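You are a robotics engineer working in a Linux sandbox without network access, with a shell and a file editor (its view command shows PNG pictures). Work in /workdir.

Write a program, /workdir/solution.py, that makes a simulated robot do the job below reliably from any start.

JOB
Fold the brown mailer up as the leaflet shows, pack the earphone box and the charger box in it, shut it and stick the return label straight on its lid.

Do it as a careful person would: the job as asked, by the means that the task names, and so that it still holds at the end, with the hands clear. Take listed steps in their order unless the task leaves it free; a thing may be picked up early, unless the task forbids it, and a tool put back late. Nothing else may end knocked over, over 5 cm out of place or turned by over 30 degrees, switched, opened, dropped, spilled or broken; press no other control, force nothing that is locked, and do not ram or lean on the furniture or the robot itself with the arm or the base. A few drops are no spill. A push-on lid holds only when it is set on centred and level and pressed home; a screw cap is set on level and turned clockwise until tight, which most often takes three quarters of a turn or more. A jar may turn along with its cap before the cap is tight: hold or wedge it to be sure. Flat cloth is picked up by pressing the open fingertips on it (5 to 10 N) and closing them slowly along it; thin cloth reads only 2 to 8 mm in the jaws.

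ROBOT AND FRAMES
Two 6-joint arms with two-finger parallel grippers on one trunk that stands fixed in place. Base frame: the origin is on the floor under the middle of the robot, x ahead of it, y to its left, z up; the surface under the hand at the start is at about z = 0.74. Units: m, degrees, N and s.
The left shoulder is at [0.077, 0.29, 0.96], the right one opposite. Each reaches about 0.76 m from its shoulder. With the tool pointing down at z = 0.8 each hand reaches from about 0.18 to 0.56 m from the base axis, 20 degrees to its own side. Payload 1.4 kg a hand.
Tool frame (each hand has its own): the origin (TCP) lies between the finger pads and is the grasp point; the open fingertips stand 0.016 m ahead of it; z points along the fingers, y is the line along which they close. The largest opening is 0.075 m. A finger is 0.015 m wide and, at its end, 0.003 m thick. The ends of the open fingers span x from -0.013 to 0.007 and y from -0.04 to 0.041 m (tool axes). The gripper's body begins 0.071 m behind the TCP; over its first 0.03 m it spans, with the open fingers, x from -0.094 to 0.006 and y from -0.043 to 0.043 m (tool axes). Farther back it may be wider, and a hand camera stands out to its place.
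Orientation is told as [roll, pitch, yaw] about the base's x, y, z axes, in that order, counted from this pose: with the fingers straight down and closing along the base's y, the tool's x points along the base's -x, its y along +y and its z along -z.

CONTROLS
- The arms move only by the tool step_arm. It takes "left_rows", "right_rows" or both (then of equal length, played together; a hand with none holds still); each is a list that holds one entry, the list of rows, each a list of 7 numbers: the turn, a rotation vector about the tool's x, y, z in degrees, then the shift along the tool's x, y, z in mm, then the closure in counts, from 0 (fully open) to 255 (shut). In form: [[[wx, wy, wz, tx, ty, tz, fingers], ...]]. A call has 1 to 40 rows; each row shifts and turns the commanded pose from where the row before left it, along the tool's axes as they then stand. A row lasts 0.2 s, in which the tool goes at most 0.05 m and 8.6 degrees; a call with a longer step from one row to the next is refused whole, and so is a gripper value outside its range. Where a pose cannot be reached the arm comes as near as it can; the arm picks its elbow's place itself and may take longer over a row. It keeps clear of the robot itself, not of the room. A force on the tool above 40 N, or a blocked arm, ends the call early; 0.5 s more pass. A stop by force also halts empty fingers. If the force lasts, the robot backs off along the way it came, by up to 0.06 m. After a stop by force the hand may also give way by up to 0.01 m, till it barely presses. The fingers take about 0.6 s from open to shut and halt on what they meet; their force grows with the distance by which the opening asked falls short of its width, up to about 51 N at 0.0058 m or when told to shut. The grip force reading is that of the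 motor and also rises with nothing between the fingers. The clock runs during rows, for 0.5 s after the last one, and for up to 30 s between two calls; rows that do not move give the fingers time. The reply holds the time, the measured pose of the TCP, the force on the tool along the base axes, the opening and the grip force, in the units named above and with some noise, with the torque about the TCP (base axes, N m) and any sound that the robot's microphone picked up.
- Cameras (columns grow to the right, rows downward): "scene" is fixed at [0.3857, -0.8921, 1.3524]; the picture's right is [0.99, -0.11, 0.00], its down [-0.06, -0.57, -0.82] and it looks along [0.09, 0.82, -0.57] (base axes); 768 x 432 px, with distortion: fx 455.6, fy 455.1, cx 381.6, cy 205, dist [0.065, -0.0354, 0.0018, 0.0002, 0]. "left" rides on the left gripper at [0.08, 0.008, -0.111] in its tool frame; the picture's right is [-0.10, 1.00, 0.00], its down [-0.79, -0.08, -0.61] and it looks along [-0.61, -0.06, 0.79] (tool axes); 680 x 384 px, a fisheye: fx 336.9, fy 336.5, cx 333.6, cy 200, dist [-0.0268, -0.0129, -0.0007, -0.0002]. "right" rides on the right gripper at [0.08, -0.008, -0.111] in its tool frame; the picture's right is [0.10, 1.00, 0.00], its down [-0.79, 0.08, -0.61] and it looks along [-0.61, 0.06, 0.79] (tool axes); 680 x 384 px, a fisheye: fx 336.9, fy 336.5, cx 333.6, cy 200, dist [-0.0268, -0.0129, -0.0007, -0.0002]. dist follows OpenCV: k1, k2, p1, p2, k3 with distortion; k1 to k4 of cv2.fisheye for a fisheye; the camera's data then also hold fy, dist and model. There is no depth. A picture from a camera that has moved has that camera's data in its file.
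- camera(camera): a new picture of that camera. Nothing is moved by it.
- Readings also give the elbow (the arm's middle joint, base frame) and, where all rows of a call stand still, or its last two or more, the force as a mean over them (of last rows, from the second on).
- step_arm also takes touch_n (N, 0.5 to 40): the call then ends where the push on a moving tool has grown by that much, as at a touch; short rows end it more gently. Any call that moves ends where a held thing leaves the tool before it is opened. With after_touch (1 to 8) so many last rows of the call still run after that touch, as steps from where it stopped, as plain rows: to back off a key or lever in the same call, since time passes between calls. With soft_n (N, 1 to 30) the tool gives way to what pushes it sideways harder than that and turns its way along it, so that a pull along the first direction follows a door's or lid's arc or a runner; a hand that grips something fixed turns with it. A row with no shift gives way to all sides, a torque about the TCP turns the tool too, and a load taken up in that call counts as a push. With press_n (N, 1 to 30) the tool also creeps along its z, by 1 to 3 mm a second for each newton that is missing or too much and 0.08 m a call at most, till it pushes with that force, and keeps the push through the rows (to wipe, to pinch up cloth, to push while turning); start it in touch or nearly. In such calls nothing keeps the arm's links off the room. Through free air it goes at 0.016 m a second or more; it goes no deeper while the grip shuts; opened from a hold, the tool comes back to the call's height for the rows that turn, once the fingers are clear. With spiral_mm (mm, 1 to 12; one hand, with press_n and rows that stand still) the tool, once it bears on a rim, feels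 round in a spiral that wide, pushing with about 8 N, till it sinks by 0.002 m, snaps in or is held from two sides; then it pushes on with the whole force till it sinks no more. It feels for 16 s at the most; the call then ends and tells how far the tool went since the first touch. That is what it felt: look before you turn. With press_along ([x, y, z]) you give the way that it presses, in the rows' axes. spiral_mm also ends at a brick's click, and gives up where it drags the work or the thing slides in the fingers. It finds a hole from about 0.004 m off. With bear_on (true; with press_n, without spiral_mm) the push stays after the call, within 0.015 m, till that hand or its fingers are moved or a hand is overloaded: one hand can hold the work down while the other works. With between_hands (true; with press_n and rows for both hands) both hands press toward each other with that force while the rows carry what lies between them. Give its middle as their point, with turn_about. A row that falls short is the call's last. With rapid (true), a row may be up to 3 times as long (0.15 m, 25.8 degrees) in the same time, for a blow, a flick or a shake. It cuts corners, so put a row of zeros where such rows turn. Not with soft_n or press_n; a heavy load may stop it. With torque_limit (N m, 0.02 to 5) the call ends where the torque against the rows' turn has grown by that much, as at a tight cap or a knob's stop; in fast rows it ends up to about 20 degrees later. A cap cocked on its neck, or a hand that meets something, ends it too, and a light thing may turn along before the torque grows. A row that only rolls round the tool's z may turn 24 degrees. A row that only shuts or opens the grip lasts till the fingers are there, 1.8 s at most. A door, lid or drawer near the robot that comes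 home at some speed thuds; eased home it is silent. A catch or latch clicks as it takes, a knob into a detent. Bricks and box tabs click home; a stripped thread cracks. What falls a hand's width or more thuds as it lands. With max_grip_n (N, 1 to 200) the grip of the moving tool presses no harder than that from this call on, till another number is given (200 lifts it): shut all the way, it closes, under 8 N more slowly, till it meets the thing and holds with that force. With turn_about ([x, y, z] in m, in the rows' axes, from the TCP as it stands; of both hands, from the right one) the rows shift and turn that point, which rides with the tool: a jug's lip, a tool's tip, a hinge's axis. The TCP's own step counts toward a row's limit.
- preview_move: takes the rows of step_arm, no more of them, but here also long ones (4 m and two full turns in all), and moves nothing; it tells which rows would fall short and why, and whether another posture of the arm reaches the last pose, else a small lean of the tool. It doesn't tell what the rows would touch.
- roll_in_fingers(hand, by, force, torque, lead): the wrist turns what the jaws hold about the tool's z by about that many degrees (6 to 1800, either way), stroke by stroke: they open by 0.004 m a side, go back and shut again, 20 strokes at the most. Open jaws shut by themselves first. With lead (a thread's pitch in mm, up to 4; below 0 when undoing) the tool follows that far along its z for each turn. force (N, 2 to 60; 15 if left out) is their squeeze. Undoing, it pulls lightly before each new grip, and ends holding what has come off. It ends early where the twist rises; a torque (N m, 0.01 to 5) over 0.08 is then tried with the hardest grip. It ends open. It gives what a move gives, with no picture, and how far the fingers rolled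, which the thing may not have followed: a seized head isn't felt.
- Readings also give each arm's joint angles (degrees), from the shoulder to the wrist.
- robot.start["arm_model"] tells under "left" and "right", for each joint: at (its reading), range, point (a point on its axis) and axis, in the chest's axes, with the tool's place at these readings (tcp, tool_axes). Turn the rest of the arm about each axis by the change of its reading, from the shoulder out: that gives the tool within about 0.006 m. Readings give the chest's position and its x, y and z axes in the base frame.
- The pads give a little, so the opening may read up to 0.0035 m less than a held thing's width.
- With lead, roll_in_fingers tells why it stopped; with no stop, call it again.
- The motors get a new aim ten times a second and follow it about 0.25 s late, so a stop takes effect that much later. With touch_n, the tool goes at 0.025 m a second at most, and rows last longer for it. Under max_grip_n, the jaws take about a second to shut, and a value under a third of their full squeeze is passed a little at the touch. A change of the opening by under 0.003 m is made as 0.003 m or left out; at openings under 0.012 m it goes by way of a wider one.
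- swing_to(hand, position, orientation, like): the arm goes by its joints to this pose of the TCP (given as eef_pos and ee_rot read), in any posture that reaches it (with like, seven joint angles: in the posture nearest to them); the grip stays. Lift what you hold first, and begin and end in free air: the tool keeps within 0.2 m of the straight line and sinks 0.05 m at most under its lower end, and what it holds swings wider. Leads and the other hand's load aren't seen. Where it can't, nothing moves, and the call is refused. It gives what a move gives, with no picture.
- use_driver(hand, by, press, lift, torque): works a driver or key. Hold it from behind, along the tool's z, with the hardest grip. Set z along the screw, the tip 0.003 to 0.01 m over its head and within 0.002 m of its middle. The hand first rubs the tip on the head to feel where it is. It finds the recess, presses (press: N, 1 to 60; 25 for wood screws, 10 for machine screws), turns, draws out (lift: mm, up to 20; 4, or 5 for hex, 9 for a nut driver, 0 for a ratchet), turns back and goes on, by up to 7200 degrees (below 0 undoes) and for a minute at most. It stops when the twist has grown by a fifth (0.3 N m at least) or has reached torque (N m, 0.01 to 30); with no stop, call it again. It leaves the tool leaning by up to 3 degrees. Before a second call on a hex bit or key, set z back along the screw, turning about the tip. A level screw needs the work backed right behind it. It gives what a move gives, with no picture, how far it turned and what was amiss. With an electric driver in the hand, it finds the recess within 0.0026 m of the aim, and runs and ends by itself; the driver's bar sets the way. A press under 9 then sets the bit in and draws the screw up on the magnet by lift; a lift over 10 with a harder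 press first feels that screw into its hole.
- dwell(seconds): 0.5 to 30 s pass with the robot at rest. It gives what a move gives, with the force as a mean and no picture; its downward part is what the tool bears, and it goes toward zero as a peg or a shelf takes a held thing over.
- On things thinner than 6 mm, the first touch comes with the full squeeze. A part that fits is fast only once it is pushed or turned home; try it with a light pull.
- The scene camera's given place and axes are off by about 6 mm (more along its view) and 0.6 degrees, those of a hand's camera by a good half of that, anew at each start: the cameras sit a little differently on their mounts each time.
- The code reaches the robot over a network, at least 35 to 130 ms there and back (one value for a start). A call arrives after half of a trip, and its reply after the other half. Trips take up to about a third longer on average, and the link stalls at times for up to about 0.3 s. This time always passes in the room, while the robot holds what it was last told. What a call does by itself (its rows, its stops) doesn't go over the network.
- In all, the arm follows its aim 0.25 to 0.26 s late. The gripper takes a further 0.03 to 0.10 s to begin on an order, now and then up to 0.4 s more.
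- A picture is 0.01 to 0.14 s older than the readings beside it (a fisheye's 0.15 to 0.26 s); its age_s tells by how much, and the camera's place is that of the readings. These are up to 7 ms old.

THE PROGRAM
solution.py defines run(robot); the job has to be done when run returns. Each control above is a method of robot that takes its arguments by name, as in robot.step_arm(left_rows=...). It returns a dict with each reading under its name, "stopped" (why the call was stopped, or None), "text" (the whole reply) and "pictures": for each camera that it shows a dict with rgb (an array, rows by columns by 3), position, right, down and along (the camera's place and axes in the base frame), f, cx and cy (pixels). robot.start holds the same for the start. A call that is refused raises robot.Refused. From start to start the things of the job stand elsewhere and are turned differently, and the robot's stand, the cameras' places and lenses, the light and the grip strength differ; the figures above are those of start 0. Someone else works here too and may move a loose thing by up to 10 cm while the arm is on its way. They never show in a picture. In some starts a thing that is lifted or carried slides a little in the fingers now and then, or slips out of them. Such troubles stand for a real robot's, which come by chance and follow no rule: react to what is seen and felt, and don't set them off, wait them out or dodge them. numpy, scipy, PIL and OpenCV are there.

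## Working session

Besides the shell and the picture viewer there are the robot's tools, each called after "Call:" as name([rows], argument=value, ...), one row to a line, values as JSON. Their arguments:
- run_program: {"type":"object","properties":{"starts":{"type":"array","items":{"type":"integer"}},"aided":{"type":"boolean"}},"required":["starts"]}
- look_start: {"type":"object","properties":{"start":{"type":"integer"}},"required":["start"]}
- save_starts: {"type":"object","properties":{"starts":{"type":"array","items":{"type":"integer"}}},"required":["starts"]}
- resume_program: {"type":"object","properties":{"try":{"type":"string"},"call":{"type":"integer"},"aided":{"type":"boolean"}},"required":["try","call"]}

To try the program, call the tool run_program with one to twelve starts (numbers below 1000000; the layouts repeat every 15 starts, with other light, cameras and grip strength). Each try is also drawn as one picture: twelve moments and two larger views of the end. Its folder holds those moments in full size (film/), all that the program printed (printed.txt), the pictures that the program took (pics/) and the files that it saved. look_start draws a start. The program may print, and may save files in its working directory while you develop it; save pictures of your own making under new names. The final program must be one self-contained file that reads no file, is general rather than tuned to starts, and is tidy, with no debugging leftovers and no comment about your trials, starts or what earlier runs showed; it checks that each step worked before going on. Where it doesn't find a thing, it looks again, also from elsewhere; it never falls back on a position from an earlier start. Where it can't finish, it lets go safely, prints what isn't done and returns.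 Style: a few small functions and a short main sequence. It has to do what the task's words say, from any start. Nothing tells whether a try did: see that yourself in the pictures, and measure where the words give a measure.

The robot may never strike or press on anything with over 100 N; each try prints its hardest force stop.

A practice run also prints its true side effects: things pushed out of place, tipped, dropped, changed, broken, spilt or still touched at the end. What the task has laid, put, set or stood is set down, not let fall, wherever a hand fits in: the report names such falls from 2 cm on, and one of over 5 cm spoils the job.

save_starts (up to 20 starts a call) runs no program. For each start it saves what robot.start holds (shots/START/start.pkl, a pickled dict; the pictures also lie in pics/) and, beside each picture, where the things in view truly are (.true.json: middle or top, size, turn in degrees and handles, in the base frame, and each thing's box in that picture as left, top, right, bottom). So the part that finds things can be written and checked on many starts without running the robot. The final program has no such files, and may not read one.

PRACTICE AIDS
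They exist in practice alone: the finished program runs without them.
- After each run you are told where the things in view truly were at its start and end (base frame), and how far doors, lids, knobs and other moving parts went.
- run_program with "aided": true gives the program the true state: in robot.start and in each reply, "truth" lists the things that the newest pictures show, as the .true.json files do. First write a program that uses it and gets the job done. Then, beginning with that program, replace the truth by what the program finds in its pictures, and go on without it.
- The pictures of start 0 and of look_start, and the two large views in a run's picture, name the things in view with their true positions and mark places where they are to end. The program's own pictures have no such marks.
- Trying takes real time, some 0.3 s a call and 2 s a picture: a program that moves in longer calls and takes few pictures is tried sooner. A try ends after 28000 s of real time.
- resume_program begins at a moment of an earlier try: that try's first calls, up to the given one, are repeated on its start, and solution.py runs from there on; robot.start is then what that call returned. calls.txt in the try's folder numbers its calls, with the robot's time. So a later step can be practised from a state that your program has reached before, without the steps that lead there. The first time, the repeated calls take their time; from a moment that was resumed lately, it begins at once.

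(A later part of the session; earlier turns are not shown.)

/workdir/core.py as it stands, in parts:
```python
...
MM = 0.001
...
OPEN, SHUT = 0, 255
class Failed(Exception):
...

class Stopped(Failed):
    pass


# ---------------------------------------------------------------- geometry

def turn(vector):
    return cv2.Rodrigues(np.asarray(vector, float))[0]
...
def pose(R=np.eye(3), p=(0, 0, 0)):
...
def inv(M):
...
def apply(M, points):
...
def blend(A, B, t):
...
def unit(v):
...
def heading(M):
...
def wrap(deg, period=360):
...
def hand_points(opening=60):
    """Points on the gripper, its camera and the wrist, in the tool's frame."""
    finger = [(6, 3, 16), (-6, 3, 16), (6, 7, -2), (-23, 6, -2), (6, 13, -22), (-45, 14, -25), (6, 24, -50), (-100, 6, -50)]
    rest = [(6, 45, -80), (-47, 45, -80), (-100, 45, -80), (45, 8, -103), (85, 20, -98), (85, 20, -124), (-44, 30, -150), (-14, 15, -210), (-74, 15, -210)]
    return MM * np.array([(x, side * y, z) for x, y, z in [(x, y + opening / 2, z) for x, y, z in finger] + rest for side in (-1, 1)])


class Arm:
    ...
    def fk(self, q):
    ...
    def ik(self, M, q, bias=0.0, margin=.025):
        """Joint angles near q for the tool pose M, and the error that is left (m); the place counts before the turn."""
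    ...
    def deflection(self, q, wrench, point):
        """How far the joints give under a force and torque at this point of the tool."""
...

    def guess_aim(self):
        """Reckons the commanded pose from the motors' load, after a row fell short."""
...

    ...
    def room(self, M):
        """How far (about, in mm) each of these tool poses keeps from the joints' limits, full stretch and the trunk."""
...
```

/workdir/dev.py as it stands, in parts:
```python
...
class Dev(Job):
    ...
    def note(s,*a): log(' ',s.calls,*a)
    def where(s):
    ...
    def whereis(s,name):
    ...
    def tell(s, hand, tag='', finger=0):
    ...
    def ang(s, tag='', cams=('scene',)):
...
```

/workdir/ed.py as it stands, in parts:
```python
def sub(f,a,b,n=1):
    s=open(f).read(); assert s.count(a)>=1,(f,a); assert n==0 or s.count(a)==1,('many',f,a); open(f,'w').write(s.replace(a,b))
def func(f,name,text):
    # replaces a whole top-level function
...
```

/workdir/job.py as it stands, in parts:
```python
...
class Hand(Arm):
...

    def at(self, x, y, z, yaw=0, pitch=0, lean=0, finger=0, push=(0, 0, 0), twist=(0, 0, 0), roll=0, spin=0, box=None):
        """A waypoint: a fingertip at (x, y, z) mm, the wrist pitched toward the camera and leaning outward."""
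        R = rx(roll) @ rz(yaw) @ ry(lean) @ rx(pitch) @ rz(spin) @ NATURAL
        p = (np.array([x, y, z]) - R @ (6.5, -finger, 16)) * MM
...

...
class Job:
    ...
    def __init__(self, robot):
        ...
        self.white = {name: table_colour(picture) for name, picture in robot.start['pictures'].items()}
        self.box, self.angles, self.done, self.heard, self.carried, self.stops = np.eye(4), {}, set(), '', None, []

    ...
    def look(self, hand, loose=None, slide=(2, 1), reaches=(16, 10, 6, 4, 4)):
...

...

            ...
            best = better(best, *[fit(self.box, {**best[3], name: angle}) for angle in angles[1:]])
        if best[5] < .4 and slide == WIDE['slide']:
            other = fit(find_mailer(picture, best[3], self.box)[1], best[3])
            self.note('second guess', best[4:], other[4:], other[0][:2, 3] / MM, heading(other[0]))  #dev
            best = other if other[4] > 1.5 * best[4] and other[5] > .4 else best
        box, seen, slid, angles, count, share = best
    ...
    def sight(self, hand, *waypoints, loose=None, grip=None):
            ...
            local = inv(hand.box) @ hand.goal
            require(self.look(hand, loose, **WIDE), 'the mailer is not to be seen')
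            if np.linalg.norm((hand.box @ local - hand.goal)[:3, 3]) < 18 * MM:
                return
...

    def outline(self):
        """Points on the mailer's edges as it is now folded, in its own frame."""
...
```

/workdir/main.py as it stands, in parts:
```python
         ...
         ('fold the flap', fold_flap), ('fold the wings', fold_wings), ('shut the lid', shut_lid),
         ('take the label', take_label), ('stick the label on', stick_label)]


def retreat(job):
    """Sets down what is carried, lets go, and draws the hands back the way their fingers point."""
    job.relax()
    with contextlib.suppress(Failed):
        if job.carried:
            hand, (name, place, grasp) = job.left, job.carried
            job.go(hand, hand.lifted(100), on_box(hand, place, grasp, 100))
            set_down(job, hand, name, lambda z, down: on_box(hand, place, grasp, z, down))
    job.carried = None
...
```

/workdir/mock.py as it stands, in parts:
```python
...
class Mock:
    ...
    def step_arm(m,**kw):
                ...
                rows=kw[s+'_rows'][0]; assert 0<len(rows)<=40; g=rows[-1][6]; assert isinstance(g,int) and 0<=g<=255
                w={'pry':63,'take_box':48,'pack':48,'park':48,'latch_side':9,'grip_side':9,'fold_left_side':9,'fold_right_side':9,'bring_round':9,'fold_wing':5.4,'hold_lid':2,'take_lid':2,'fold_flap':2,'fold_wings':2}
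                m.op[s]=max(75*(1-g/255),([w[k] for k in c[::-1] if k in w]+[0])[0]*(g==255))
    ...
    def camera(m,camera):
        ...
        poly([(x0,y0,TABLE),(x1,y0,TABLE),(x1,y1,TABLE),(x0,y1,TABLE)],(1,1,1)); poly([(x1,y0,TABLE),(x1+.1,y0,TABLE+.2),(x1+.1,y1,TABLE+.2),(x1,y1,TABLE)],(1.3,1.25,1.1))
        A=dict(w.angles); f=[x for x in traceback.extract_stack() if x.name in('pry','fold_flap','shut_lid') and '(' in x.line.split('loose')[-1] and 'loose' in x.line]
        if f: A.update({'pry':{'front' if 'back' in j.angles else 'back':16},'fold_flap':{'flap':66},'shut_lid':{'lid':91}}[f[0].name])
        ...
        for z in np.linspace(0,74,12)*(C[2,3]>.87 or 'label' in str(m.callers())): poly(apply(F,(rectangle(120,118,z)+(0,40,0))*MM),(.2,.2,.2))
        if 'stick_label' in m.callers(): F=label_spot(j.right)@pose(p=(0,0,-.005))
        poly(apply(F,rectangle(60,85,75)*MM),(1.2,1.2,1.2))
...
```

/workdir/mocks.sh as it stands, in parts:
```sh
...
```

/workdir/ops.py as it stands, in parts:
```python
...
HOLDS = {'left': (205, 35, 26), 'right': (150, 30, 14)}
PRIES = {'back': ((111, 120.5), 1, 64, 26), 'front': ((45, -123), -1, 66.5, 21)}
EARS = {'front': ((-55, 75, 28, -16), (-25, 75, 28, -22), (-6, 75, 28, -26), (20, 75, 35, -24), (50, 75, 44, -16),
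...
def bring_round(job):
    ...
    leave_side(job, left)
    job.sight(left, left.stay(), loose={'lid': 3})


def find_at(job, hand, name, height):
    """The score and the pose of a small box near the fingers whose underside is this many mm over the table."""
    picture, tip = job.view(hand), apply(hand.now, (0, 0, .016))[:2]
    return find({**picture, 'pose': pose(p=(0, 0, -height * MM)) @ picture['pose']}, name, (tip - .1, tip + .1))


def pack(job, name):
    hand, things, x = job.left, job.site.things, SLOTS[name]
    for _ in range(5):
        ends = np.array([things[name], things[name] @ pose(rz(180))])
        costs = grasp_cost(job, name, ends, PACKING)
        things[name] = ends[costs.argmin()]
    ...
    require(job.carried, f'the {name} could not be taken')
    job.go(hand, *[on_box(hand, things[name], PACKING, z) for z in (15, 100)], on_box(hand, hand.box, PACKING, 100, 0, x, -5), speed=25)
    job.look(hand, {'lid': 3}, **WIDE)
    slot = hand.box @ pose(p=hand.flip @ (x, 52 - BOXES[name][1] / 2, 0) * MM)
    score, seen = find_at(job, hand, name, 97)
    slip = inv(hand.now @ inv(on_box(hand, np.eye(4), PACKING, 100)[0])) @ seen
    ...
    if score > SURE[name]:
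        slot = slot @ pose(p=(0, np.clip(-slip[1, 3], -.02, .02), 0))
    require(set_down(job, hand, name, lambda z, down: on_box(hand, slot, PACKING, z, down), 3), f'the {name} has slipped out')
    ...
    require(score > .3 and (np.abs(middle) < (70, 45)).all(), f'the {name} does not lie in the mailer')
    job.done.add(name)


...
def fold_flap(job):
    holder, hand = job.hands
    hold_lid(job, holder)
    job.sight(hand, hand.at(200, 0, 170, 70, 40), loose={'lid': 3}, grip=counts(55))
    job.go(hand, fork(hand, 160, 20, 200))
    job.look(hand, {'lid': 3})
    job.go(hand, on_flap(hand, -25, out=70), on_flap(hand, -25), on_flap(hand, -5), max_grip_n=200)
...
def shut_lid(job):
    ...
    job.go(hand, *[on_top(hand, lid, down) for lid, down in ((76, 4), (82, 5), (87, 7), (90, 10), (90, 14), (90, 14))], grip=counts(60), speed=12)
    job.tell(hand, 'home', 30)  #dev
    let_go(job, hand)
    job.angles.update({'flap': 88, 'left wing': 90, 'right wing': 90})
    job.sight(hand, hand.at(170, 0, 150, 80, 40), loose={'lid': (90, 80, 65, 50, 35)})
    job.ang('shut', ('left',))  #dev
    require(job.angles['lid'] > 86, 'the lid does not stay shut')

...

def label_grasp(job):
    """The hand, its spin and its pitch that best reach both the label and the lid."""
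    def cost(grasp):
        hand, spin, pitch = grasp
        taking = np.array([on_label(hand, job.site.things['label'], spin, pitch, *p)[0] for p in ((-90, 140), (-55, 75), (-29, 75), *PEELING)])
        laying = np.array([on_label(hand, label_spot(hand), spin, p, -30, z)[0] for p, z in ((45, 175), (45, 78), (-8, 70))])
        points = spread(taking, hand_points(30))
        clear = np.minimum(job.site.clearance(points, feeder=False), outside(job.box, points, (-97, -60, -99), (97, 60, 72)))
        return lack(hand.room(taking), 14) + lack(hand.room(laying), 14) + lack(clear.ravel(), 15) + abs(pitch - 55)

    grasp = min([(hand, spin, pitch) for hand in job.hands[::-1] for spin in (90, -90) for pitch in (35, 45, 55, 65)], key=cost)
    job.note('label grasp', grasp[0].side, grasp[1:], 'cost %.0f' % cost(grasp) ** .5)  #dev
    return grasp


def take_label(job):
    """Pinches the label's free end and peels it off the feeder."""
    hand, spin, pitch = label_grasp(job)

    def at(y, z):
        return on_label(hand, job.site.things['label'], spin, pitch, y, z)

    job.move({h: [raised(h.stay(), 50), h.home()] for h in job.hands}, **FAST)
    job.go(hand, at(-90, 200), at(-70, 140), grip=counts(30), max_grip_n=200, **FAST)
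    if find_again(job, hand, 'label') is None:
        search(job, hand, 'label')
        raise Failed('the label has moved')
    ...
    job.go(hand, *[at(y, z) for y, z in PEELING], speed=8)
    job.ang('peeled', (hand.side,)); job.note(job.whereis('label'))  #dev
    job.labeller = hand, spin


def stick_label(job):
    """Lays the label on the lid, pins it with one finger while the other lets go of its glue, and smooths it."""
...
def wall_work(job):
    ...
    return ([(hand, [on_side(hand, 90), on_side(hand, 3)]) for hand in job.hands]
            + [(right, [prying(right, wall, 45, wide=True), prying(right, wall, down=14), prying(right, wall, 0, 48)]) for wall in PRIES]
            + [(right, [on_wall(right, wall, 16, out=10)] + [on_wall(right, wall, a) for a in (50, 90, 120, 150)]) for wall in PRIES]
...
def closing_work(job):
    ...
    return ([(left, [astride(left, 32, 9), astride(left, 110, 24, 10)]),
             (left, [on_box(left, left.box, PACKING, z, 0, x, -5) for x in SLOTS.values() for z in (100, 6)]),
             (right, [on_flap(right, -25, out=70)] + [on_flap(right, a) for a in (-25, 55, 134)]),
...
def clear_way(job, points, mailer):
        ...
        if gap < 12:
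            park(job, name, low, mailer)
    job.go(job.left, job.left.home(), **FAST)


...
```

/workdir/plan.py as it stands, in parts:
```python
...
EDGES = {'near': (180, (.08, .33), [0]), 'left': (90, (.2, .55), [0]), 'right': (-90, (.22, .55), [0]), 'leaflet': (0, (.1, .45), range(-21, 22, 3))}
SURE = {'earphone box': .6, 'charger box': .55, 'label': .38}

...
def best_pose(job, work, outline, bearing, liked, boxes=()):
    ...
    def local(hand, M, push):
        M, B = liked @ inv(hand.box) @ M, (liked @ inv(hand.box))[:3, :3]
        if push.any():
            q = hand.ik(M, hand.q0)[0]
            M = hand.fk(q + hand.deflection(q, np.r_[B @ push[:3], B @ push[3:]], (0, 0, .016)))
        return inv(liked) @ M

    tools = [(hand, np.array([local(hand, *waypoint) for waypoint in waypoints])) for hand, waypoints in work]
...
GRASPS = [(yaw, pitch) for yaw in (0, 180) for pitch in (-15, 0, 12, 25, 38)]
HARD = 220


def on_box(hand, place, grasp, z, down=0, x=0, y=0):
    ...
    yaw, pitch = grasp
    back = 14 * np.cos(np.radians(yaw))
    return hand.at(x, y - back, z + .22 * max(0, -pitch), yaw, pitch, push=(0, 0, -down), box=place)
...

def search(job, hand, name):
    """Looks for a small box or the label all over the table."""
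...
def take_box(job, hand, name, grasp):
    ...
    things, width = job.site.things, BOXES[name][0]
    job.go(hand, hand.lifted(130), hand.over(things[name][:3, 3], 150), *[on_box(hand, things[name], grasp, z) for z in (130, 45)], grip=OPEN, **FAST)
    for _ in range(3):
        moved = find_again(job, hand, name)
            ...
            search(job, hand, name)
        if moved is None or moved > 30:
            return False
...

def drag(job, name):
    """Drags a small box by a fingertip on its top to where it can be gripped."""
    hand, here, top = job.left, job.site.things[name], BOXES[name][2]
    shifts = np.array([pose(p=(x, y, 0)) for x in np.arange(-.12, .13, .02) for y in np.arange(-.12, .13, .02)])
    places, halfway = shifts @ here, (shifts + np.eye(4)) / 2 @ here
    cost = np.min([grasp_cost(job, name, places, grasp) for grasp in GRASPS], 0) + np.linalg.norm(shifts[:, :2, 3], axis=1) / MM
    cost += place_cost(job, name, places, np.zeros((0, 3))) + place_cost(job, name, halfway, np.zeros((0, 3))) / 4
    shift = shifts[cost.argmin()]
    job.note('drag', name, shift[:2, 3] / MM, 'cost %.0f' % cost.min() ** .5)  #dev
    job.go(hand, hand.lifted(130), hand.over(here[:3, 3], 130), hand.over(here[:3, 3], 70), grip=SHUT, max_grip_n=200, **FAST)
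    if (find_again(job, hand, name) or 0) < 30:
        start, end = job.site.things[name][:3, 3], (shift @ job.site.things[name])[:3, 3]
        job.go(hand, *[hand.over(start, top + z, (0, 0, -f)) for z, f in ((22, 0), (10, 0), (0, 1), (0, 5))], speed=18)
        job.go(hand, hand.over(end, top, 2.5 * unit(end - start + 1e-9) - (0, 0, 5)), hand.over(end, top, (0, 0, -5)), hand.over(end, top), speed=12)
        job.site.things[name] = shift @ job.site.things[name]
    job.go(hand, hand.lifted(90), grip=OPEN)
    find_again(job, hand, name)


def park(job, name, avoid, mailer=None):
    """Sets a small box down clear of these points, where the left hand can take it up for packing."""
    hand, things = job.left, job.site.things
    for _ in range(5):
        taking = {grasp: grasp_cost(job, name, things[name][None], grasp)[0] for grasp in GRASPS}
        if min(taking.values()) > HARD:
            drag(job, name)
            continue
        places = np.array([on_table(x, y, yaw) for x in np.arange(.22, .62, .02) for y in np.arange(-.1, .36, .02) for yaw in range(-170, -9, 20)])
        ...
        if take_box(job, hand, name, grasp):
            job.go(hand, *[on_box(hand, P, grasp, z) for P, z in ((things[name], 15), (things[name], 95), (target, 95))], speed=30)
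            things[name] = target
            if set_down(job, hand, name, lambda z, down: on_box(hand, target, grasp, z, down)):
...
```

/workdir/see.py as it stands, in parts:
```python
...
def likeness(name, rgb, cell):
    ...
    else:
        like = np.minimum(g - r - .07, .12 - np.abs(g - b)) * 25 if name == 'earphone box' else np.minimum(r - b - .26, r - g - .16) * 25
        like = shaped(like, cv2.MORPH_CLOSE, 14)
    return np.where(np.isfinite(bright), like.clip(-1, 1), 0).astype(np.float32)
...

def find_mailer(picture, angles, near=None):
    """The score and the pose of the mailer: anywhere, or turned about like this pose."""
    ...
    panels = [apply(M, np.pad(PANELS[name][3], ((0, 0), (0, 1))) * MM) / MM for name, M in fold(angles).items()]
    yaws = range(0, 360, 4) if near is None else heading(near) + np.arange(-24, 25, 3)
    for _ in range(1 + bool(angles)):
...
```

```bash
cd /workdir; cat > e1.py <<'E'
from ed import *
# --- hand model, bent pose
sub('core.py',"(6, 24, -50), (-100, 6, -50)]","(6, 24, -50), (-72, 10, -40), (-100, 6, -50)]")
sub('core.py',"    rest = [(6, 45, -80), (-47, 45, -80), (-100, 45, -80), (45, 8, -103), (85, 20, -98), (85, 20, -124), (-44, 30, -150), (-14, 15, -210), (-74, 15, -210)]\n",
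"    rest = [(x, y, -80) for x in (6, -47, -100) for y in (9, 27, 45)] + [(25, 8, -103), (45, 8, -103), (65, 8, -103), (85, 20, -98), (85, 20, -124)]\n    rest += [(-44, 30, -150), (-70, 12, -150), (-14, 15, -210), (-74, 15, -210)]\n")
sub('core.py','''    def guess_aim(self):''','''    def bent(self, M, push):
        """The pose that has to be commanded for the tool to push like this at the pose M."""
        q = self.ik(M, self.q0)[0]
        return self.fk(q + self.deflection(q, push, (0, 0, .016)))

    def guess_aim(self):''')
sub('core.py','''class Stopped(Failed):
    pass
''','''class Stopped(Failed):
    pass


class Lost(Failed):
    pass
''')
sub('plan.py','''        if push.any():
            q = hand.ik(M, hand.q0)[0]
            M = hand.fk(q + hand.deflection(q, np.r_[B @ push[:3], B @ push[3:]], (0, 0, .016)))
        return inv(liked) @ M
''','''        return inv(liked) @ (hand.bent(M, np.r_[B @ push[:3], B @ push[3:]]) if push.any() else M)
''')
# --- looking
sub('job.py','''        if best[5] < .4 and slide == WIDE['slide']:
            other = fit(find_mailer(picture, best[3], self.box)[1], best[3])
''','''        if best[5] < .45 and slide == WIDE['slide']:
            other = fit(find_mailer(picture, best[3], self.box)[1], best[3])
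            other = better(other, fit(other[0] @ other[2], best[3]))
''')
sub('job.py',"best = other if other[4] > 1.5 * best[4] and other[5] > .4 else best","best = other if other[4] * other[5] > 1.7 * best[4] * best[5] and other[5] > .4 else best")
sub('job.py',"            require(self.look(hand, loose, **WIDE), 'the mailer is not to be seen')\n","            if not self.look(hand, loose, **WIDE):\n                raise Lost('the mailer is not to be seen')\n")
sub('job.py','''    def outline(self):''','''    def find_anew(self):
        """Looks for the mailer all over the table, with every camera."""
        pictures = [self.picture(name) for name in ('scene', 'left', 'right')]
        score, box = max((find_mailer(picture, self.angles, self.box, 60) for picture in pictures), key=lambda found: found[0])
        self.note('anew %.2f' % score, box[:2, 3] / MM, round(heading(box)), self.where())  #dev
        if score > .35:
            self.place(box)

    def outline(self):''')
sub('see.py',"def find_mailer(picture, angles, near=None):","def find_mailer(picture, angles, near=None, turned=24):")
sub('see.py',"heading(near) + np.arange(-24, 25, 3)","heading(near) + np.arange(-turned, turned + 1, 3)")
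sub('see.py',"""    else:
        like = np.minimum(g - r""","""    elif name == 'stuck label':
        like = shaped((.08 - np.abs(r - b)) * 25, cv2.MORPH_CLOSE, 6)
    else:
        like = np.minimum(g - r""")
sub('plan.py',"'label': .38}","'label': .48}")
sub('main.py','''            retreat(job)
''','''            retreat(job)
            if isinstance(failure, Lost):
                job.find_anew()
''')
sub('main.py',"('stick the label on', stick_label)]","('stick the label on', stick_label), ('smooth the label', smooth_label)]")
# --- travel
sub('plan.py',"HARD = 220\n","HARD = 220\nSTANDING = ((-97, -60, -99), (97, 60, 72)), ((-140, 49, 70), (140, 64, 240))\n")
sub('plan.py',"back = 14 * np.cos(np.radians(yaw))","back = 26 if grasp == PACKING else 14 * np.cos(np.radians(yaw))")
func('plan.py','grasp_cost','''def hand_cost(job, name, tools, points, wanted=8, mailer=None):
    """How badly each row of the left hand's poses suits its reach and the things about, with the mailer among them once it stands."""
    mailer, points = job.box if job.angles else mailer, spread(tools, points).reshape(len(tools), -1, 3)
    clear = job.site.clearance(points, others(job, name))
    if mailer is not None:
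        clear = np.min([clear, *(outside(mailer, points, *block) for block in STANDING)], 0)
    return 2 * lack(job.left.room(tools), 8) + 3 * lack(clear, wanted)


def grasp_cost(job, name, places, grasp, mailer=None):
    """How badly this grasp suits a small box at each of these places."""
    tools = places[:, None] @ np.array([on_box(job.left, np.eye(4), grasp, z)[0] for z in (3, 55, 110)])
    stopped = sum((np.abs(tools - M) < (.35, .35, .35, .07)).all((2, 3)).any(1) for M in job.stops)
    return hand_cost(job, name, tools, hand_points(BOXES[name][0] + 16), 8, mailer) + 150 * stopped


def travel(job, *waypoints, name=None, **options):
    """Takes the left hand to the first waypoint by the way that keeps best clear of all things, and then along the others."""
    hand, points, ways = job.left, hand_points(75), []
    if job.carried:
        name, place, grasp = job.carried
        points = np.r_[points, apply(inv(on_box(hand, place, grasp, 3)[0]) @ place, rectangle(*BOXES[name][:2]) * MM)]
    start, end = hand.goal, waypoints[0][0]
    for height in (95, 130, 170, 215):
        first, last = [raised((M, FREE), max(0, height - hand.tip(0, M)[2]))[0] for M in (start, end)]
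        for aside in [(x, y, 0) for x in (0, -.06, -.12, .06) for y in (0, .07, .14)]:
            middle = pose(p=aside) @ blend(first, last, .5)
            for way in ([start, first, M, last, end] for M in (middle, hand.over(middle[:3, 3], hand.tip(0, middle)[2])[0])):
                tools = np.array([blend(A, B, t) for A, B in zip(way, way[1:]) for t in (.2, .4, .6, .8, 1)])
                length = sum(np.linalg.norm((B - A)[:3] * (.1, .1, .1, 1)) for A, B in zip(way, way[1:]))
                ways.append((hand_cost(job, name, tools[:, None], points, 22).mean() + length / MM / 40, way[1:-1]))
    cost, way = min(ways, key=lambda option: option[0])
    job.note('travel cost %.0f (plain %.0f)' % (cost, ways[0][0]), *(hand.tip(0, M).round() for M in (start, way[1], end)))  #dev
    job.go(hand, *[(M, FREE) for M in way], *waypoints, **{**FAST, **options})
''')
func('plan.py','search','''def search(job, name):
    """Looks for a small box or the label all over the table."""
    hand = job.left
    for _, *view in OVERVIEWS[2:]:
        waypoint = hand.at(*view, box=on_table(0, 0, -90))
        if hand_cost(job, name, waypoint[0][None, None], hand_points(75), 20)[0] < HARD:
            travel(job, waypoint, grip=OPEN)
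            score, place = find(job.view(hand), name)
            if score > SURE[name] + .08:
                job.site.things[name] = place
                return
    raise Failed(f'the {name} is not to be seen')
''')
sub('plan.py',"search(job, hand, name)","search(job, name)",0)
sub('ops.py',"search(job, hand, 'label')","job.go(hand, raised(hand.stay(), 60), hand.home(), **FAST)\n        search(job, 'label')")
sub('plan.py',"    job.go(hand, hand.lifted(130), hand.over(things[name][:3, 3], 150), *[on_box(hand, things[name], grasp, z) for z in (130, 45)], grip=OPEN, **FAST)\n",
"    travel(job, *[on_box(hand, things[name], grasp, z) for z in (110, 45)], name=name, grip=OPEN)\n")
sub('plan.py',"if moved is None or moved > 30:","if moved is None or moved > 30 or moved > 8 and grasp_cost(job, name, things[name][None], grasp)[0] > 1.5 * HARD:")
func('plan.py','drag','''def drag(job, name):
    """Drags a small box by a fingertip on its top to where it can be gripped."""
    def at(place, grasp, z, push=(0, 0, 0)):
        return hand.at(0, grasp[2], BOXES[name][2] + z, *grasp[:2], box=place)[0], np.r_[push, 0, 0, 0]

    def touch_cost(places, grasp):
        return hand_cost(job, name, places[:, None] @ np.array([at(np.eye(4), grasp, z)[0] for z in (0, 45, 90)]), hand_points(0), 12)

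    hand, things = job.left, job.site.things
    grasp = min([(yaw, pitch, y) for yaw in range(0, 360, 30) for pitch in (0, 20, 38) for y in (0, -22, 22)],
                key=lambda grasp: touch_cost(things[name][None], grasp)[0] + abs(grasp[2]))
    shifts = np.array([pose(p=(x, y, 0)) for x in np.arange(-.12, .13, .02) for y in np.arange(-.12, .13, .02)])
    places, halfway = shifts @ things[name], (shifts + np.eye(4)) / 2 @ things[name]
    cost = np.min([grasp_cost(job, name, places, other) for other in GRASPS], 0) + np.linalg.norm(shifts[:, :2, 3], axis=1) / MM
    cost += sum(share * (place_cost(job, name, P, np.zeros((0, 3))) + touch_cost(P, grasp)) for share, P in ((1, places), (.25, halfway)))
    shift = shifts[cost.argmin()]
    job.note('drag', name, grasp, shift[:2, 3] / MM, 'cost %.0f %.0f' % (touch_cost(things[name][None], grasp)[0] ** .5, cost.min() ** .5))  #dev
    travel(job, at(things[name], grasp, 90), at(things[name], grasp, 60), name=name, grip=OPEN, max_grip_n=200)
    if (find_again(job, hand, name) or 0) < 25:
        start, end, down = things[name], shift @ things[name], np.array([0, 0, -1.])
        job.go(hand, *[at(start, grasp, z, f * down) for z, f in ((60, 0), (40, 0), (22, 0), (10, 0), (0, 1), (0, 5))], grip=SHUT, speed=18)
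        job.go(hand, at(end, grasp, 0, 2.5 * unit(shift[:3, 3] + 1e-9) + 5 * down), at(end, grasp, 0, 5 * down), at(end, grasp, 0), speed=12)
        things[name] = end
        job.go(hand, at(end, grasp, 30))
        job.go(hand, at(end, grasp, 80), grip=OPEN)
        find_again(job, hand, name)
''')
sub('plan.py',"            job.go(hand, *[on_box(hand, P, grasp, z) for P, z in ((things[name], 15), (things[name], 95), (target, 95))], speed=30)\n",
"            job.go(hand, on_box(hand, things[name], grasp, 15))\n            travel(job, on_box(hand, target, grasp, 95), speed=30)\n")
sub('ops.py',"            park(job, name, low, mailer)\n    job.go(job.left, job.left.home(), **FAST)\n","            park(job, name, low, mailer)\n    travel(job, job.left.home())\n")
sub('main.py',"            job.go(hand, hand.lifted(100), on_box(hand, place, grasp, 100))\n","            travel(job, on_box(hand, place, grasp, 100), speed=30)\n")
sub('ops.py',"""    job.go(hand, *[on_box(hand, things[name], PACKING, z) for z in (15, 100)], on_box(hand, hand.box, PACKING, 100, 0, x, -5), speed=25)
    job.look(hand, {'lid': 3}, **WIDE)
    slot = hand.box @ pose(p=hand.flip @ (x, 52 - BOXES[name][1] / 2, 0) * MM)
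""","""    job.go(hand, on_box(hand, things[name], PACKING, 15))
    travel(job, *[on_box(hand, hand.box, PACKING, 100, 0, x, y) for y in (-22, -5)], speed=28)
    job.sight(hand, hand.stay(), loose={'lid': 3})
    slot = hand.box @ pose(p=hand.flip @ (x, 8, 0) * MM)
""")
sub('ops.py',"np.clip(-slip[1, 3], -.02, .02)","np.clip(-slip[1, 3], -.006, .004)")
sub('ops.py',"    job.done.add(name)\n","    job.go(hand, on_box(hand, hand.box, PACKING, 115, 0, x, -20))\n    job.done.add(name)\n")
sub('ops.py',"PACKING, z, 0, x, -5) for x in SLOTS.values() for z in (100, 6)]","PACKING, z, 0, x, y) for x in SLOTS.values() for z, y in ((100, -22), (6, 8))]")
# --- keep the mailer at its closing place
sub('ops.py','''    job.sight(left, left.stay(), loose={'lid': 3})


def find_at''','''    job.sight(left, left.stay(), loose={'lid': 3})
    job.closing = target
    require(not strayed(job), 'the mailer has not come round')


def strayed(job):
    return np.linalg.norm(apply(job.box, BEARING[:4]) - apply(job.closing, BEARING[:4]), axis=1).max() > .05


def find_at''')
sub('ops.py',"    hand, things, x = job.left, job.site.things, SLOTS[name]\n","    hand, things, x = job.left, job.site.things, SLOTS[name]\n    if strayed(job):\n        bring_round(job)\n")
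sub('ops.py',"    holder, hand = job.hands\n    hold_lid(job, holder)\n","    holder, hand = job.hands\n    if strayed(job):\n        bring_round(job)\n    hold_lid(job, holder)\n")
# --- pry
sub('ops.py',"PRIES = {'back': ((111, 120.5), 1, 64, 26), 'front': ((45, -123), -1, 66.5, 21)}","PRIES = {'back': ((111, 120.5), 1, 64, 26, 8, 3.1), 'front': ((45, -123), -1, 66.5, 21, 3.5, 3.8)}")
func('ops.py','prying','''def prying(hand, wall, z=0, angle=0, down=0, twist=0, beyond=None):
    """The waypoint of a hand with one fingertip in a wall's crease and the other at its cut edge, or wide open and some mm beyond it."""
    edge, side, width, *_ = PRIES[wall]
    way, span = np.array([0, side, 0]), width if beyond is None else 75
    return hand.at(*((*edge, 3 + z) - way * (span - (beyond or 0))), yaw=90, lean=-side * angle, finger=-side * span / 2,
                   push=(0, 0, -down), twist=np.cross(way, (0, 0, twist)))
''')
func('ops.py','pry','''def grip_wall(job, wall, beyond):
    """Stands the fingers astride a flat wall, shares the push between them and grips; gives the hand's dip and its push."""
    def at(z=0, **how):
        return prying(hand, wall, z, -dip, **how)

    hand, (_, side, width, press, _, dip) = job.right, PRIES[wall]
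    job.sight(hand, at(105, beyond=beyond), at(45, beyond=beyond), grip=OPEN)
    job.go(hand, at(12, beyond=beyond))
    job.look(hand, reaches=(8, 5, 4, 4))
    while press > 13 and hand.room(hand.bent(*at(down=press, twist=-.2))) < -4:
        press -= 2
    job.go(hand, *[at(z, down=f, twist=t, beyond=beyond) for z, f, t in ((8, 0, 0), (5, 0, 0), (2, 0, 0), (0, 2, -.07), (0, 4, -.2))])
    job.go(hand, *[at(down=4, twist=-.2)] * 2, grip=counts(width), max_grip_n=200)
    for _ in range(4):
        job.go(hand, *[at(down=press, twist=-.2)] * 2)
        on_edge = side * hand.box[:3, 0] @ hand.torque / (press * width * MM / 2) + .4
        job.note('dip %.1f on edge %.2f' % (dip, on_edge - .4), press, hand.tip(side * width / 2), hand.tip(-side * width / 2), hand.box[:3, :3].T @ hand.force)  #dev
        if abs(on_edge) < .35:
            break
        dip -= .4 * on_edge
    job.go(hand, hand.stay(), hand.stay(), grip=SHUT, max_grip_n=min(12, .6 * press))
    job.tell(hand, 'edge', side * hand.opening * 500)  #dev
    return dip, press


def pry(job, wall):
    """Grips a flat wall between its crease and its edge and tips the hand over, till the wall stays clear of the table."""
    def at(z=0, angle=0, **how):
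        return prying(hand, wall, z, angle - dip, **how)

    hand, (_, side, width, _, beyond, _) = job.right, PRIES[wall]
    hold(job, job.left)
    for _ in range(3):
        dip, press = grip_wall(job, wall, beyond)
        short, light = width - hand.opening / MM, min(press, 18)
        if short > 7:
            beyond += 2.5 if short > 14 else -2.5
            job.go(hand, at(), at(), at(40), grip=OPEN)
            continue
        job.go(hand, *[at(0, a, down=np.interp(a, [10, 35], [press, light]), twist=.33 * min(1, a / 15)) for a in range(5, 51, 5)], spin=6)
        job.tell(hand, 'top', side * hand.opening * 500)  #dev
        job.go(hand, *[at(0, a, down=light, twist=.33 * (a - 28) / 25) for a in range(48, 27, -5)], spin=6)
        job.go(hand, at(0, 28, down=9), grip=counts(width + 5))
        job.go(hand, at(0, 28), at(60, 23))
        job.sight(hand, hand.at(130, 0, 110, 70, 20), loose={wall: (16, 2)})
        if job.angles[wall] > 9:
            return
    raise Failed(f'the {wall} wall does not come up')
''')
sub('ops.py',"prying(right, wall, 45, wide=True)","prying(right, wall, 45, beyond=6)")
# --- label
sub('ops.py',"""    job.labeller = hand, spin
""","""    require(find_again(job, hand, 'label') is None, 'the label has stayed on the feeder')
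    job.labeller = hand, spin
""")
sub('ops.py',"    job.ang('peeled', (hand.side,)); job.note(job.whereis('label'))  #dev\n","")
func('ops.py','stick_label','''def on_spot(job, *how):
    hand, spin = job.labeller
    return on_label(hand, label_spot(hand), spin, *how)


def stick_label(job):
    """Lays the label on the lid, and pins it with one finger while the other lets go of its glue."""
    hand = job.labeller[0]
    job.go(hand, on_spot(job, 45, -20, 185), grip=SHUT, speed=20)
    job.sight(hand, on_spot(job, 45, -20, 150))
    job.go(hand, *[on_spot(job, 45, y, z) for y, z in LAYING], speed=8)
    job.go(hand, *[on_spot(job, pitch, -30, z, f) for pitch, z, f in ((25, 75, 0), (5, 72, 0), (-8, 70, 2), (-8, 70, 5))], speed=8, spin=4)
    job.ang('pinned', (hand.side,)); job.note(job.whereis('label'), job.where())  #dev
    for opening in (10, 25, 45, 52):
        job.go(hand, *[on_spot(job, -8, -30 + opening / 3, 70, 5, opening)] * 2, grip=counts(opening), max_grip_n=200)
    job.go(hand, *[on_spot(job, -8, -13, z, 0, 52) for z in (70, 110)], speed=15)


def smooth_label(job):
    """Strokes the label down from its middle to its ends, and sees that it lies straight."""
    hand = job.labeller[0]
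    job.sight(hand, on_spot(job, 10, -10, 150), grip=OPEN)
    job.note(job.whereis('label'), job.where())  #dev
    job.go(hand, *[on_spot(job, 0, 0, z, f) for z, f in ((110, 0), (85, 0), (75, 0), (70, 2), (70, 6))], grip=counts(8), speed=15)
    for opening in (25, 45, 60, 72):
        job.go(hand, on_spot(job, 0, 0, 70, 6), grip=counts(opening))
    job.sight(hand, on_spot(job, 0, 0, 70), on_spot(job, 0, 0, 100), on_spot(job, 20, -20, 150))
    picture, spot = job.view(hand), label_spot(hand)
    score, seen = find({**picture, 'pose': pose(p=(0, 0, 6 * MM)) @ picture['pose']}, 'stuck label', (spot[:2, 3] - .06, spot[:2, 3] + .06))
    job.note('stuck %.2f' % score, (inv(spot) @ seen)[:2, 3] / MM, '%.1f' % heading(inv(spot) @ seen), job.whereis('label'), job.where())  #dev
    job.move({h: [h.home()] for h in job.hands}, **FAST)
    require(score > .55 and abs(wrap(heading(inv(spot) @ seen), 180)) < 8, 'the label does not lie straight on the lid')
''')
sub('ops.py',"require(job.angles['lid'] > 86, 'the lid does not stay shut')","require(job.angles['lid'] > 85, 'the lid does not stay shut')")
sub('mock.py',"w={'pry':63,","w={'pry':63,'grip_wall':63,")
sub('mock.py',"if 'stick_label' in m.callers(): F=","if 'stick_label' in m.callers() or 'smooth_label' in m.callers() or 'take_label' in m.callers() and j.left.grip+j.right.grip>=255 and SHUT in (j.left.grip,j.right.grip): F=")
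sub('mock.py',"if x.name in('pry','fold_flap','shut_lid') and '(' in x.line.split('loose')[-1] and 'loose' in x.line]","if x.name in('pry','fold_flap','shut_lid') and '(' in x.line.split('loose')[-1] and 'loose' in x.line and 'watcher' not in x.line]")
E
python3 e1.py; sh mocks.sh "0 2 4" "5 9 7"
```

```text
0 t 592 calls 484 real 41 
2 t 589 calls 484 real 39 fold_back/r/room-5 fold_wall/r/room-11 fold_ears/r/room-23
4 t 570 calls 471 real 39 stick_label/l/room-22 smooth_label/l/room-21
5 t 600 calls 490 real 41 pry/r/room-5 fold_back/r/room-23 fold_wall/r/room-22 fold_wing/l/room-14 lead_flap/r/room-31 stick_label/l/room-25 smooth_label/l/room-23
9 t 567 calls 462 real 37 fold_ears/r/room-13 fold_ears/l/room-22 lead_flap/r/room-1
gave up: shut the lid the lid does not stay shut
7 t 543 calls 447 real 39 fold_back/r/room-3 fold_wall/r/room-3 fold_ears/r/room-2 lead_flap/r/room-1 retreat/l/room-5
```

```bash
cd /workdir; tail -8 /tmp/mock/log7.txt | cut -c1-200; grep -h "label grasp\|stuck\|SHORT" /tmp/mock/log[02459].txt | cut -c1-140; grep -h travel /tmp/mock/log[0259].txt | cut -c1-120 | awk '$4>12'; python3 - <<'E'
import sys; sys.path.insert(0,'/workdir')
from dev import *
import tt
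s=pickle.load(open('runs/079_start211/state_0502.pkl','rb'))
for n,M in fold(s.angles).items():
    P=apply(M,np.c_[PANELS[n][3],[0]*len(PANELS[n][3])]*MM)/MM; 
    if P[:,2].max()>75: print(n,P.min(0).round(),P.max(0).round())
E
cat tt.py | head -20
```

```text
corner 54 430 r tip [  8.  -40.5 100. ] goal [  8.  -40.5 100. ] F [0. 0. 0.] op 39.1
corner 61 431 r tip [  8.  -43.6  88. ] goal [  8.  -43.6  88. ] F [0. 0. 0.] op 39.1
corner 68 432 r tip [  8.  -45.2  75.6] goal [  8.  -45.2  75.6] F [0. 0. 0.] op 39.1
home     435 r tip [  8.  -20.5  70. ] goal [  8.  -20.5  70. ] F [0. 0. 0.] op 60.0
look 439 r  200 0.84 d [-1.1  0.3 -0.1] box [403. -59.] -100  lid 83(?)
!! FAILED 439 the lid does not stay shut ['shut_lid:505', 'require:85']
== failure 527.5999999999989
GAVE UP shut the lid the lid does not stay shut
  445 label grasp right (90, 65) cost 4
  483 stuck 0.96 [-1.  -0.2] -0.1  
  IK SHORT 190 2.1 [('r', array([-17.,  88.,   3.,  77.,  60.,  -6.]))]
  IK SHORT 191 9.1 [('r', array([-14.,  36., 105.,  42.,  65., -10.]))]
  IK SHORT 193 2.5 [('r', array([-21.,  44.,  51.,  87.,  59., -15.]))]
  IK SHORT 200 3.9 [('r', array([-30.,  70.,  59.,  70.,  44., -18.]))]
  445 label grasp left (90, 55) cost 0
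  483 stuck 0.96 [-0.  0.] 1.0  
  432 label grasp left (90, 55) cost 33
  IK SHORT 452 3.1 [('l', array([ 53.,  73.,  21.,  87.,  85., -48.]))]
  IK SHORT 453 2.9 [('l', array([ 53.,  73.,  22.,  87.,  85., -48.]))]
  IK SHORT 454 2.7 [('l', array([ 53.,  72.,  22.,  87.,  85., -47.]))]
  IK SHORT 455 2.3 [('l', array([ 53.,  72.,  23.,  87.,  85., -47.]))]
  IK SHORT 456 2.2 [('l', array([ 54.,  71.,  24.,  87.,  85., -47.]))]
  IK SHORT 457 4.8 [('l', array([ 54.,  65.,  28.,  87.,  85., -47.]))]
  IK SHORT 461 17.2 [('l', array([ 53.,  77.,  14.,  86.,  90., -48.]))]
  IK SHORT 463 17.1 [('l', array([ 53.,  77.,  12.,  87.,  90., -48.]))]
  IK SHORT 464 2.2 [('l', array([ 53.,  77.,  14.,  86.,  90., -48.]))]
  IK SHORT 466 17.1 [('l', array([ 59.,  44.,  60.,  60., 105., -43.]))]
  470 stuck 0.97 [0.8 1.2] 0.7  
  IK SHORT 167 2.5 [('r', array([ 17.,  61.,  74.,  87.,  75., -74.]))]
  IK SHORT 193 4.4 [('r', array([-8., 84.,  3., 70., 63.,  7.]))]
  IK SHORT 196 27.6 [('r', array([-8., 81., 19., 61., 62.,  5.]))]
  IK SHORT 403 7.7 [('l', array([ 15.,  67.,  40.,  57.,  21., -75.]))]
  IK SHORT 433 3.3 [('r', array([ 21.,  49.,  39.,  86.,  69., -57.]))]
  451 label grasp left (-90, 55) cost 37
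  IK SHORT 466 6.8 [('l', array([ 55.,  25.,  98.,  16., 118., 117.]))]
  IK SHORT 467 6.8 [('l', array([ 55.,  28., 102.,   9., 118., 117.]))]
  IK SHORT 470 7.6 [('l', array([ 56.,  36., 109.,  -6., 119., 117.]))]
  IK SHORT 471 10.0 [('l', array([ 44.,  75.,  19.,  87.,  83., 117.]))]
  IK SHORT 472 7.9 [('l', array([ 44.,  75.,  20.,  87.,  83., 117.]))]
  IK SHORT 473 7.9 [('l', array([ 44.,  74.,  20.,  87.,  83., 117.]))]
  IK SHORT 474 7.9 [('l', array([ 44.,  73.,  22.,  87.,  83., 117.]))]
  IK SHORT 475 7.8 [('l', array([ 44.,  73.,  22.,  87.,  83., 117.]))]
  IK SHORT 476 9.2 [('l', array([ 44.,  67.,  26.,  87.,  83., 117.]))]
  IK SHORT 477 8.3 [('l', array([ 46.,  58.,  33.,  78.,  93., 117.]))]
  IK SHORT 480 8.3 [('l', array([ 44.,  80.,   9.,  87.,  88., 117.]))]
  IK SHORT 481 7.2 [('l', array([ 44.,  78.,  12.,  85.,  88., 117.]))]
  IK SHORT 482 7.2 [('l', array([ 44.,  78.,  12.,  85.,  88., 117.]))]
  IK SHORT 483 7.2 [('l', array([ 44.,  78.,  12.,  85.,  88., 117.]))]
  IK SHORT 484 7.2 [('l', array([ 44.,  78.,  12.,  85.,  88., 117.]))]
  IK SHORT 485 9.5 [('l', array([ 49.,  42.,  65.,  53.,  99., 117.]))]
  489 stuck 0.96 [-1.2  0.8] -0.3  
  423 label grasp left (90, 55) cost 0
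  461 stuck 0.97 [1. 0.] 0.4  
  94 travel cost 13 (plain 33) [  18. -209.   15.] [  85. -274.  130.] [ 151. -339.   95.]
  336 travel cost 33 (plain 623) [229.  36.  15.] [188. -77. 215.] [ 31. -48. 100.]
  94 travel cost 17 (plain 141) [-117. -208.   15.] [ -75. -296.  130.] [ -33. -384.   95.]
  336 travel cost 38 (plain 660) [231.  27.  14.] [196. -77. 215.] [ 31. -48. 100.]
  81 travel cost 42 (plain 242) [-225.  393.   15.] [-239.  417.  170.] [-252.  441.   95.]
  342 travel cost 15 (plain 666) [302.  74.  15.] [225. -58. 130.] [ 31. -48. 100.]
  81 travel cost 55 (plain 150) [227. 185.  18.] [270. 160. 215.] [312. 134.  98.]
  293 travel cost 23 (plain 33) [ 259. -133.   15.] [114. -90. 170.] [-31. -48. 100.]
lid [-82. -53.  70.] [82. 57. 75.]
from model import *
import glob,time,json
def load(f):
    d=json.load(open(f[:-4]+'.json')); d['rgb']=cv2.imread(f)[...,::-1].copy(); return d
def draw(p,C,A,scale=1):
    im=(255*(p['raw'][...,::-1]/255.)**.7).astype(np.uint8); im=cv2.resize(im,None,fx=scale,fy=scale)
    for z in (CARD/2,):
        for q in project(p,C,carry(A,OWNER,RIM+[0,0,z])): cv2.circle(im,tuple(np.rint((q+.5)*scale).clip(-1e4,1e4).astype(int).tolist()),0,(255,255,0),-1)
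    if hasattr(track,'info'):
        o,px,n,f,r=track.info
        for q,ff,rr in zip(px,f,r): cv2.circle(im,tuple(np.rint((q+.5)*scale).astype(int).tolist()),1,(0,255,0) if ff and abs(rr)<1 else (0,0,255),-1)
    return im
if __name__=='__main__':
    fs=sorted(glob.glob('runs/015*/pics/*right.png')); print(fs); print(open(fs[0][:-4]+'.json').read())
    ims=[]
    for f,a in ((fs[-1],77),(fs[3],30)):
        p=load(f); box=pose(rz(-83),[.382,-.038,TABLE]); t=time.time()
        C,A,n=track(p,inv(box)@camera_pose(p),{'right inner':a-10},{'right inner':20},reaches=(40,30,20,12,8,5,4,4)); print(A,n,time.time()-t)
        ims.append(draw(p,C,A,1))
    cv2.imwrite('pics/a.png',np.hstack(ims))
```

```bash
cd /workdir; cat > e1.py <<'E'
from ed import *
sub('ops.py',"""    job.tell(hand, 'home', 30)  #dev
""","""    job.tell(hand, 'home', 30)  #dev
    home = hand.tip(30)[2] < 74
""")
sub('ops.py',"require(job.angles['lid'] > 85, 'the lid does not stay shut')","require(home and job.angles['lid'] > 78, 'the lid does not stay shut')\n    job.angles['lid'] = 91")
sub('ops.py',"loose={'lid': (90, 80, 65, 50, 35)})","loose={'lid': (91, 72, 54, 36)})")
func('ops.py','on_label','''def on_label(grasp, place, pitch, y, z, down=0, opening=0):
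    """The waypoint of a pinch on the label's near end; with an opening, that of the finger on its printed face.

    The grasp is the hand, the side on which its camera lies, and its slant in the plane of the label."""
    hand, side, slant = grasp
    return hand.at(6 * side, y, z, 90 * side, slant * side, -pitch * side, side * opening / 2, (0, 0, -down), box=place)
''')
func('ops.py','label_grasp','''def label_grasp(job):
    """The grasp and the pitch that best reach both the label and the lid."""
    def cost(option):
        (hand, _, slant), pitch = grasp, _ = option
        taking = np.array([on_label(grasp, job.site.things['label'], pitch, *p)[0] for p in ((-70, 140), (-55, 75), (-29, 75), *PEELING)])
        laying = np.array([on_label(grasp, label_spot(hand), *p)[0] for p in ((45, -20, 185), (45, -30, 78), (-8, -30, 70), (-8, -13, 110))])
        points = spread(taking, hand_points(30))
        clear = np.minimum(job.site.clearance(points, feeder=False), outside(job.box, points, *STANDING[0]))
        return lack(hand.room(taking), 14) + lack(hand.room(laying), 14) + lack(clear.ravel(), 15) + abs(pitch - 55) + slant

    best = min([((hand, side, slant), pitch) for hand in job.hands[::-1] for side in (1, -1) for slant in (0, 12, 24) for pitch in (35, 45, 55, 65)], key=cost)
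    job.note('label grasp', best[0][0].side, best[0][1:], best[1], 'cost %.0f' % cost(best) ** .5)  #dev
    return best
''')
sub('ops.py',"""    hand, spin, pitch = label_grasp(job)

    def at(y, z):
        return on_label(hand, job.site.things['label'], spin, pitch, y, z)

""","""    def at(y, z):
        return on_label(job.grasp, job.site.things['label'], pitch, y, z)

    job.grasp, pitch = label_grasp(job)
    hand = job.grasp[0]
""")
sub('ops.py',"    job.labeller = hand, spin\n","")
func('ops.py','on_spot','XXXX')
sub('ops.py',"XXXX\n\n\n","")
func('ops.py','stick_label','''def stick_label(job):
    """Lays the label on the lid, and pins it with one finger while the other lets go of its glue."""
    def at(*how):
        return on_label(job.grasp, label_spot(hand), *how)

    hand = job.grasp[0]
    job.go(hand, at(45, -20, 185), grip=SHUT, speed=20)
    job.sight(hand, at(45, -20, 150))
    job.go(hand, *[at(45, y, z) for y, z in LAYING], speed=8)
    job.go(hand, *[at(pitch, -30, z, f) for pitch, z, f in ((25, 75, 0), (5, 72, 0), (-8, 70, 2), (-8, 70, 5))], speed=8, spin=4)
    job.ang('pinned', (hand.side,)); job.note(job.whereis('label'), job.where())  #dev
    for opening in (10, 25, 45, 52):
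        job.go(hand, *[at(-8, -30 + opening / 3, 70, 5, opening)] * 2, grip=counts(opening), max_grip_n=200)
    job.go(hand, *[at(-8, -13, z, 0, 52) for z in (70, 110)], speed=15)
''')
func('ops.py','smooth_label','''def smooth_label(job):
    """Strokes the label down from its middle to its ends, and sees that it lies straight."""
    def at(z, down=0):
        return hand.at(0, 0, z, 90, 15, push=(0, 0, -down), box=label_spot(hand))

    hand = job.right
    job.go(job.left, job.left.lifted(150), job.left.home(), **FAST)
    job.sight(hand, hand.lifted(150), hand.at(90, 0, 150, 90, 20), grip=OPEN)
    job.note(job.whereis('label'), job.where())  #dev
    job.go(hand, *[at(z, f) for z, f in ((120, 0), (85, 0), (75, 0), (70, 2), (70, 6))], grip=counts(8), speed=20)
    for opening in (25, 45, 60, 72):
        job.go(hand, at(70, 6), grip=counts(opening))
    job.sight(hand, at(70), at(100), hand.at(90, 0, 150, 90, 20))
    picture, spot = job.view(hand), label_spot(hand)
    score, seen = find({**picture, 'pose': pose(p=(0, 0, 6 * MM)) @ picture['pose']}, 'stuck label', (spot[:2, 3] - .06, spot[:2, 3] + .06))
    job.note('stuck %.2f' % score, (inv(spot) @ seen)[:2, 3] / MM, '%.1f' % heading(inv(spot) @ seen), job.whereis('label'), job.where())  #dev
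    job.go(hand, hand.home(), **FAST)
    require(score > .5 and abs(wrap(heading(inv(spot) @ seen), 180)) < 8, 'the label does not lie straight on the lid')
''')
sub('job.py',"twist=(0, 0, 0), roll=0, spin=0, box=None)","twist=(0, 0, 0), roll=0, box=None)")
sub('job.py',"rx(pitch) @ rz(spin) @ NATURAL","rx(pitch) @ NATURAL")
sub('job.py',"self.carried, self.stops = np.eye(4), {}, set(), '', None, []","self.stops = np.eye(4), {}, set(), '', []\n        self.carried = self.closing = self.grasp = None")
E
python3 e1.py; grep -n "spin=" ops.py plan.py | grep "at(.*spin=spin"; python3 - <<'E'
import sys; sys.path.insert(0,'/workdir')
from dev import *
s=pickle.load(open('runs/079_start211/state_0502.pkl','rb'))
for h in s.hands:
  for side in (1,-1):
    R = rx(55) @ rz(90*side) @ NATURAL; p=(np.array([6*side,-29,75])-R@(6.5,-side*15,16))*MM
    old=pose(h.flip@R@np.diag([1,-h.sign,1]),h.flip@p)
    print(np.abs(on_label((h,side,0),np.eye(4),55,-29,75,0,30)[0]-old).max().round(6), on_label((h,side,20),np.eye(4),0,-29,75)[0][:3,2].round(2))
E
sh mocks.sh "4 3 13" "5 7 14"; grep -h "label grasp\|stuck" /tmp/mock/log{4,3,13,5,7,14}.txt
```

```text
0.0 [ 0.34  0.   -0.94]
0.0 [ 0.34 -0.   -0.94]
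0.0 [-0.34  0.   -0.94]
0.0 [-0.34 -0.   -0.94]
4 t 576 calls 472 real 39 
3 t 583 calls 482 real 38 fold_wall/r/room-5 fold_ears/r/room-12
13 t 580 calls 479 real 38 fold_wing/l/room-7 lead_flap/r/room-12 take_label/r/hand-15 find_again/r/hand-14
5 t 600 calls 491 real 43 pry/r/room-5 fold_back/r/room-23 fold_wall/r/room-22 fold_wing/l/room-14 lead_flap/r/room-31 take_label/r/room-5 find_again/r/room-1
7 t 583 calls 479 real 37 fold_back/r/room-3 fold_wall/r/room-3 fold_ears/r/room-2 lead_flap/r/room-1
14 t 573 calls 473 real 40 fold_back/r/room-1
  432 label grasp left (1, 24) 55 cost 5
  471 stuck 0.96 [-2.  -0.4] 0.3  
  442 label grasp right (1, 0) 45 cost 3
  481 stuck 0.97 [-2.  -0.4] 0.4  
  439 label grasp right (1, 0) 55 cost 0
  478 stuck 0.97 [-1.  -0.2] 0.5  
  451 label grasp right (1, 24) 65 cost 23
  490 stuck 0.97 [-2.  -0.3] -0.1  
  439 label grasp left (1, 24) 55 cost 5
  478 stuck 0.97 [-2.  -0.4] 0.2  
  433 label grasp right (1, 0) 65 cost 3
  472 stuck 0.98 [-1.  -0.2] -0.1  
```

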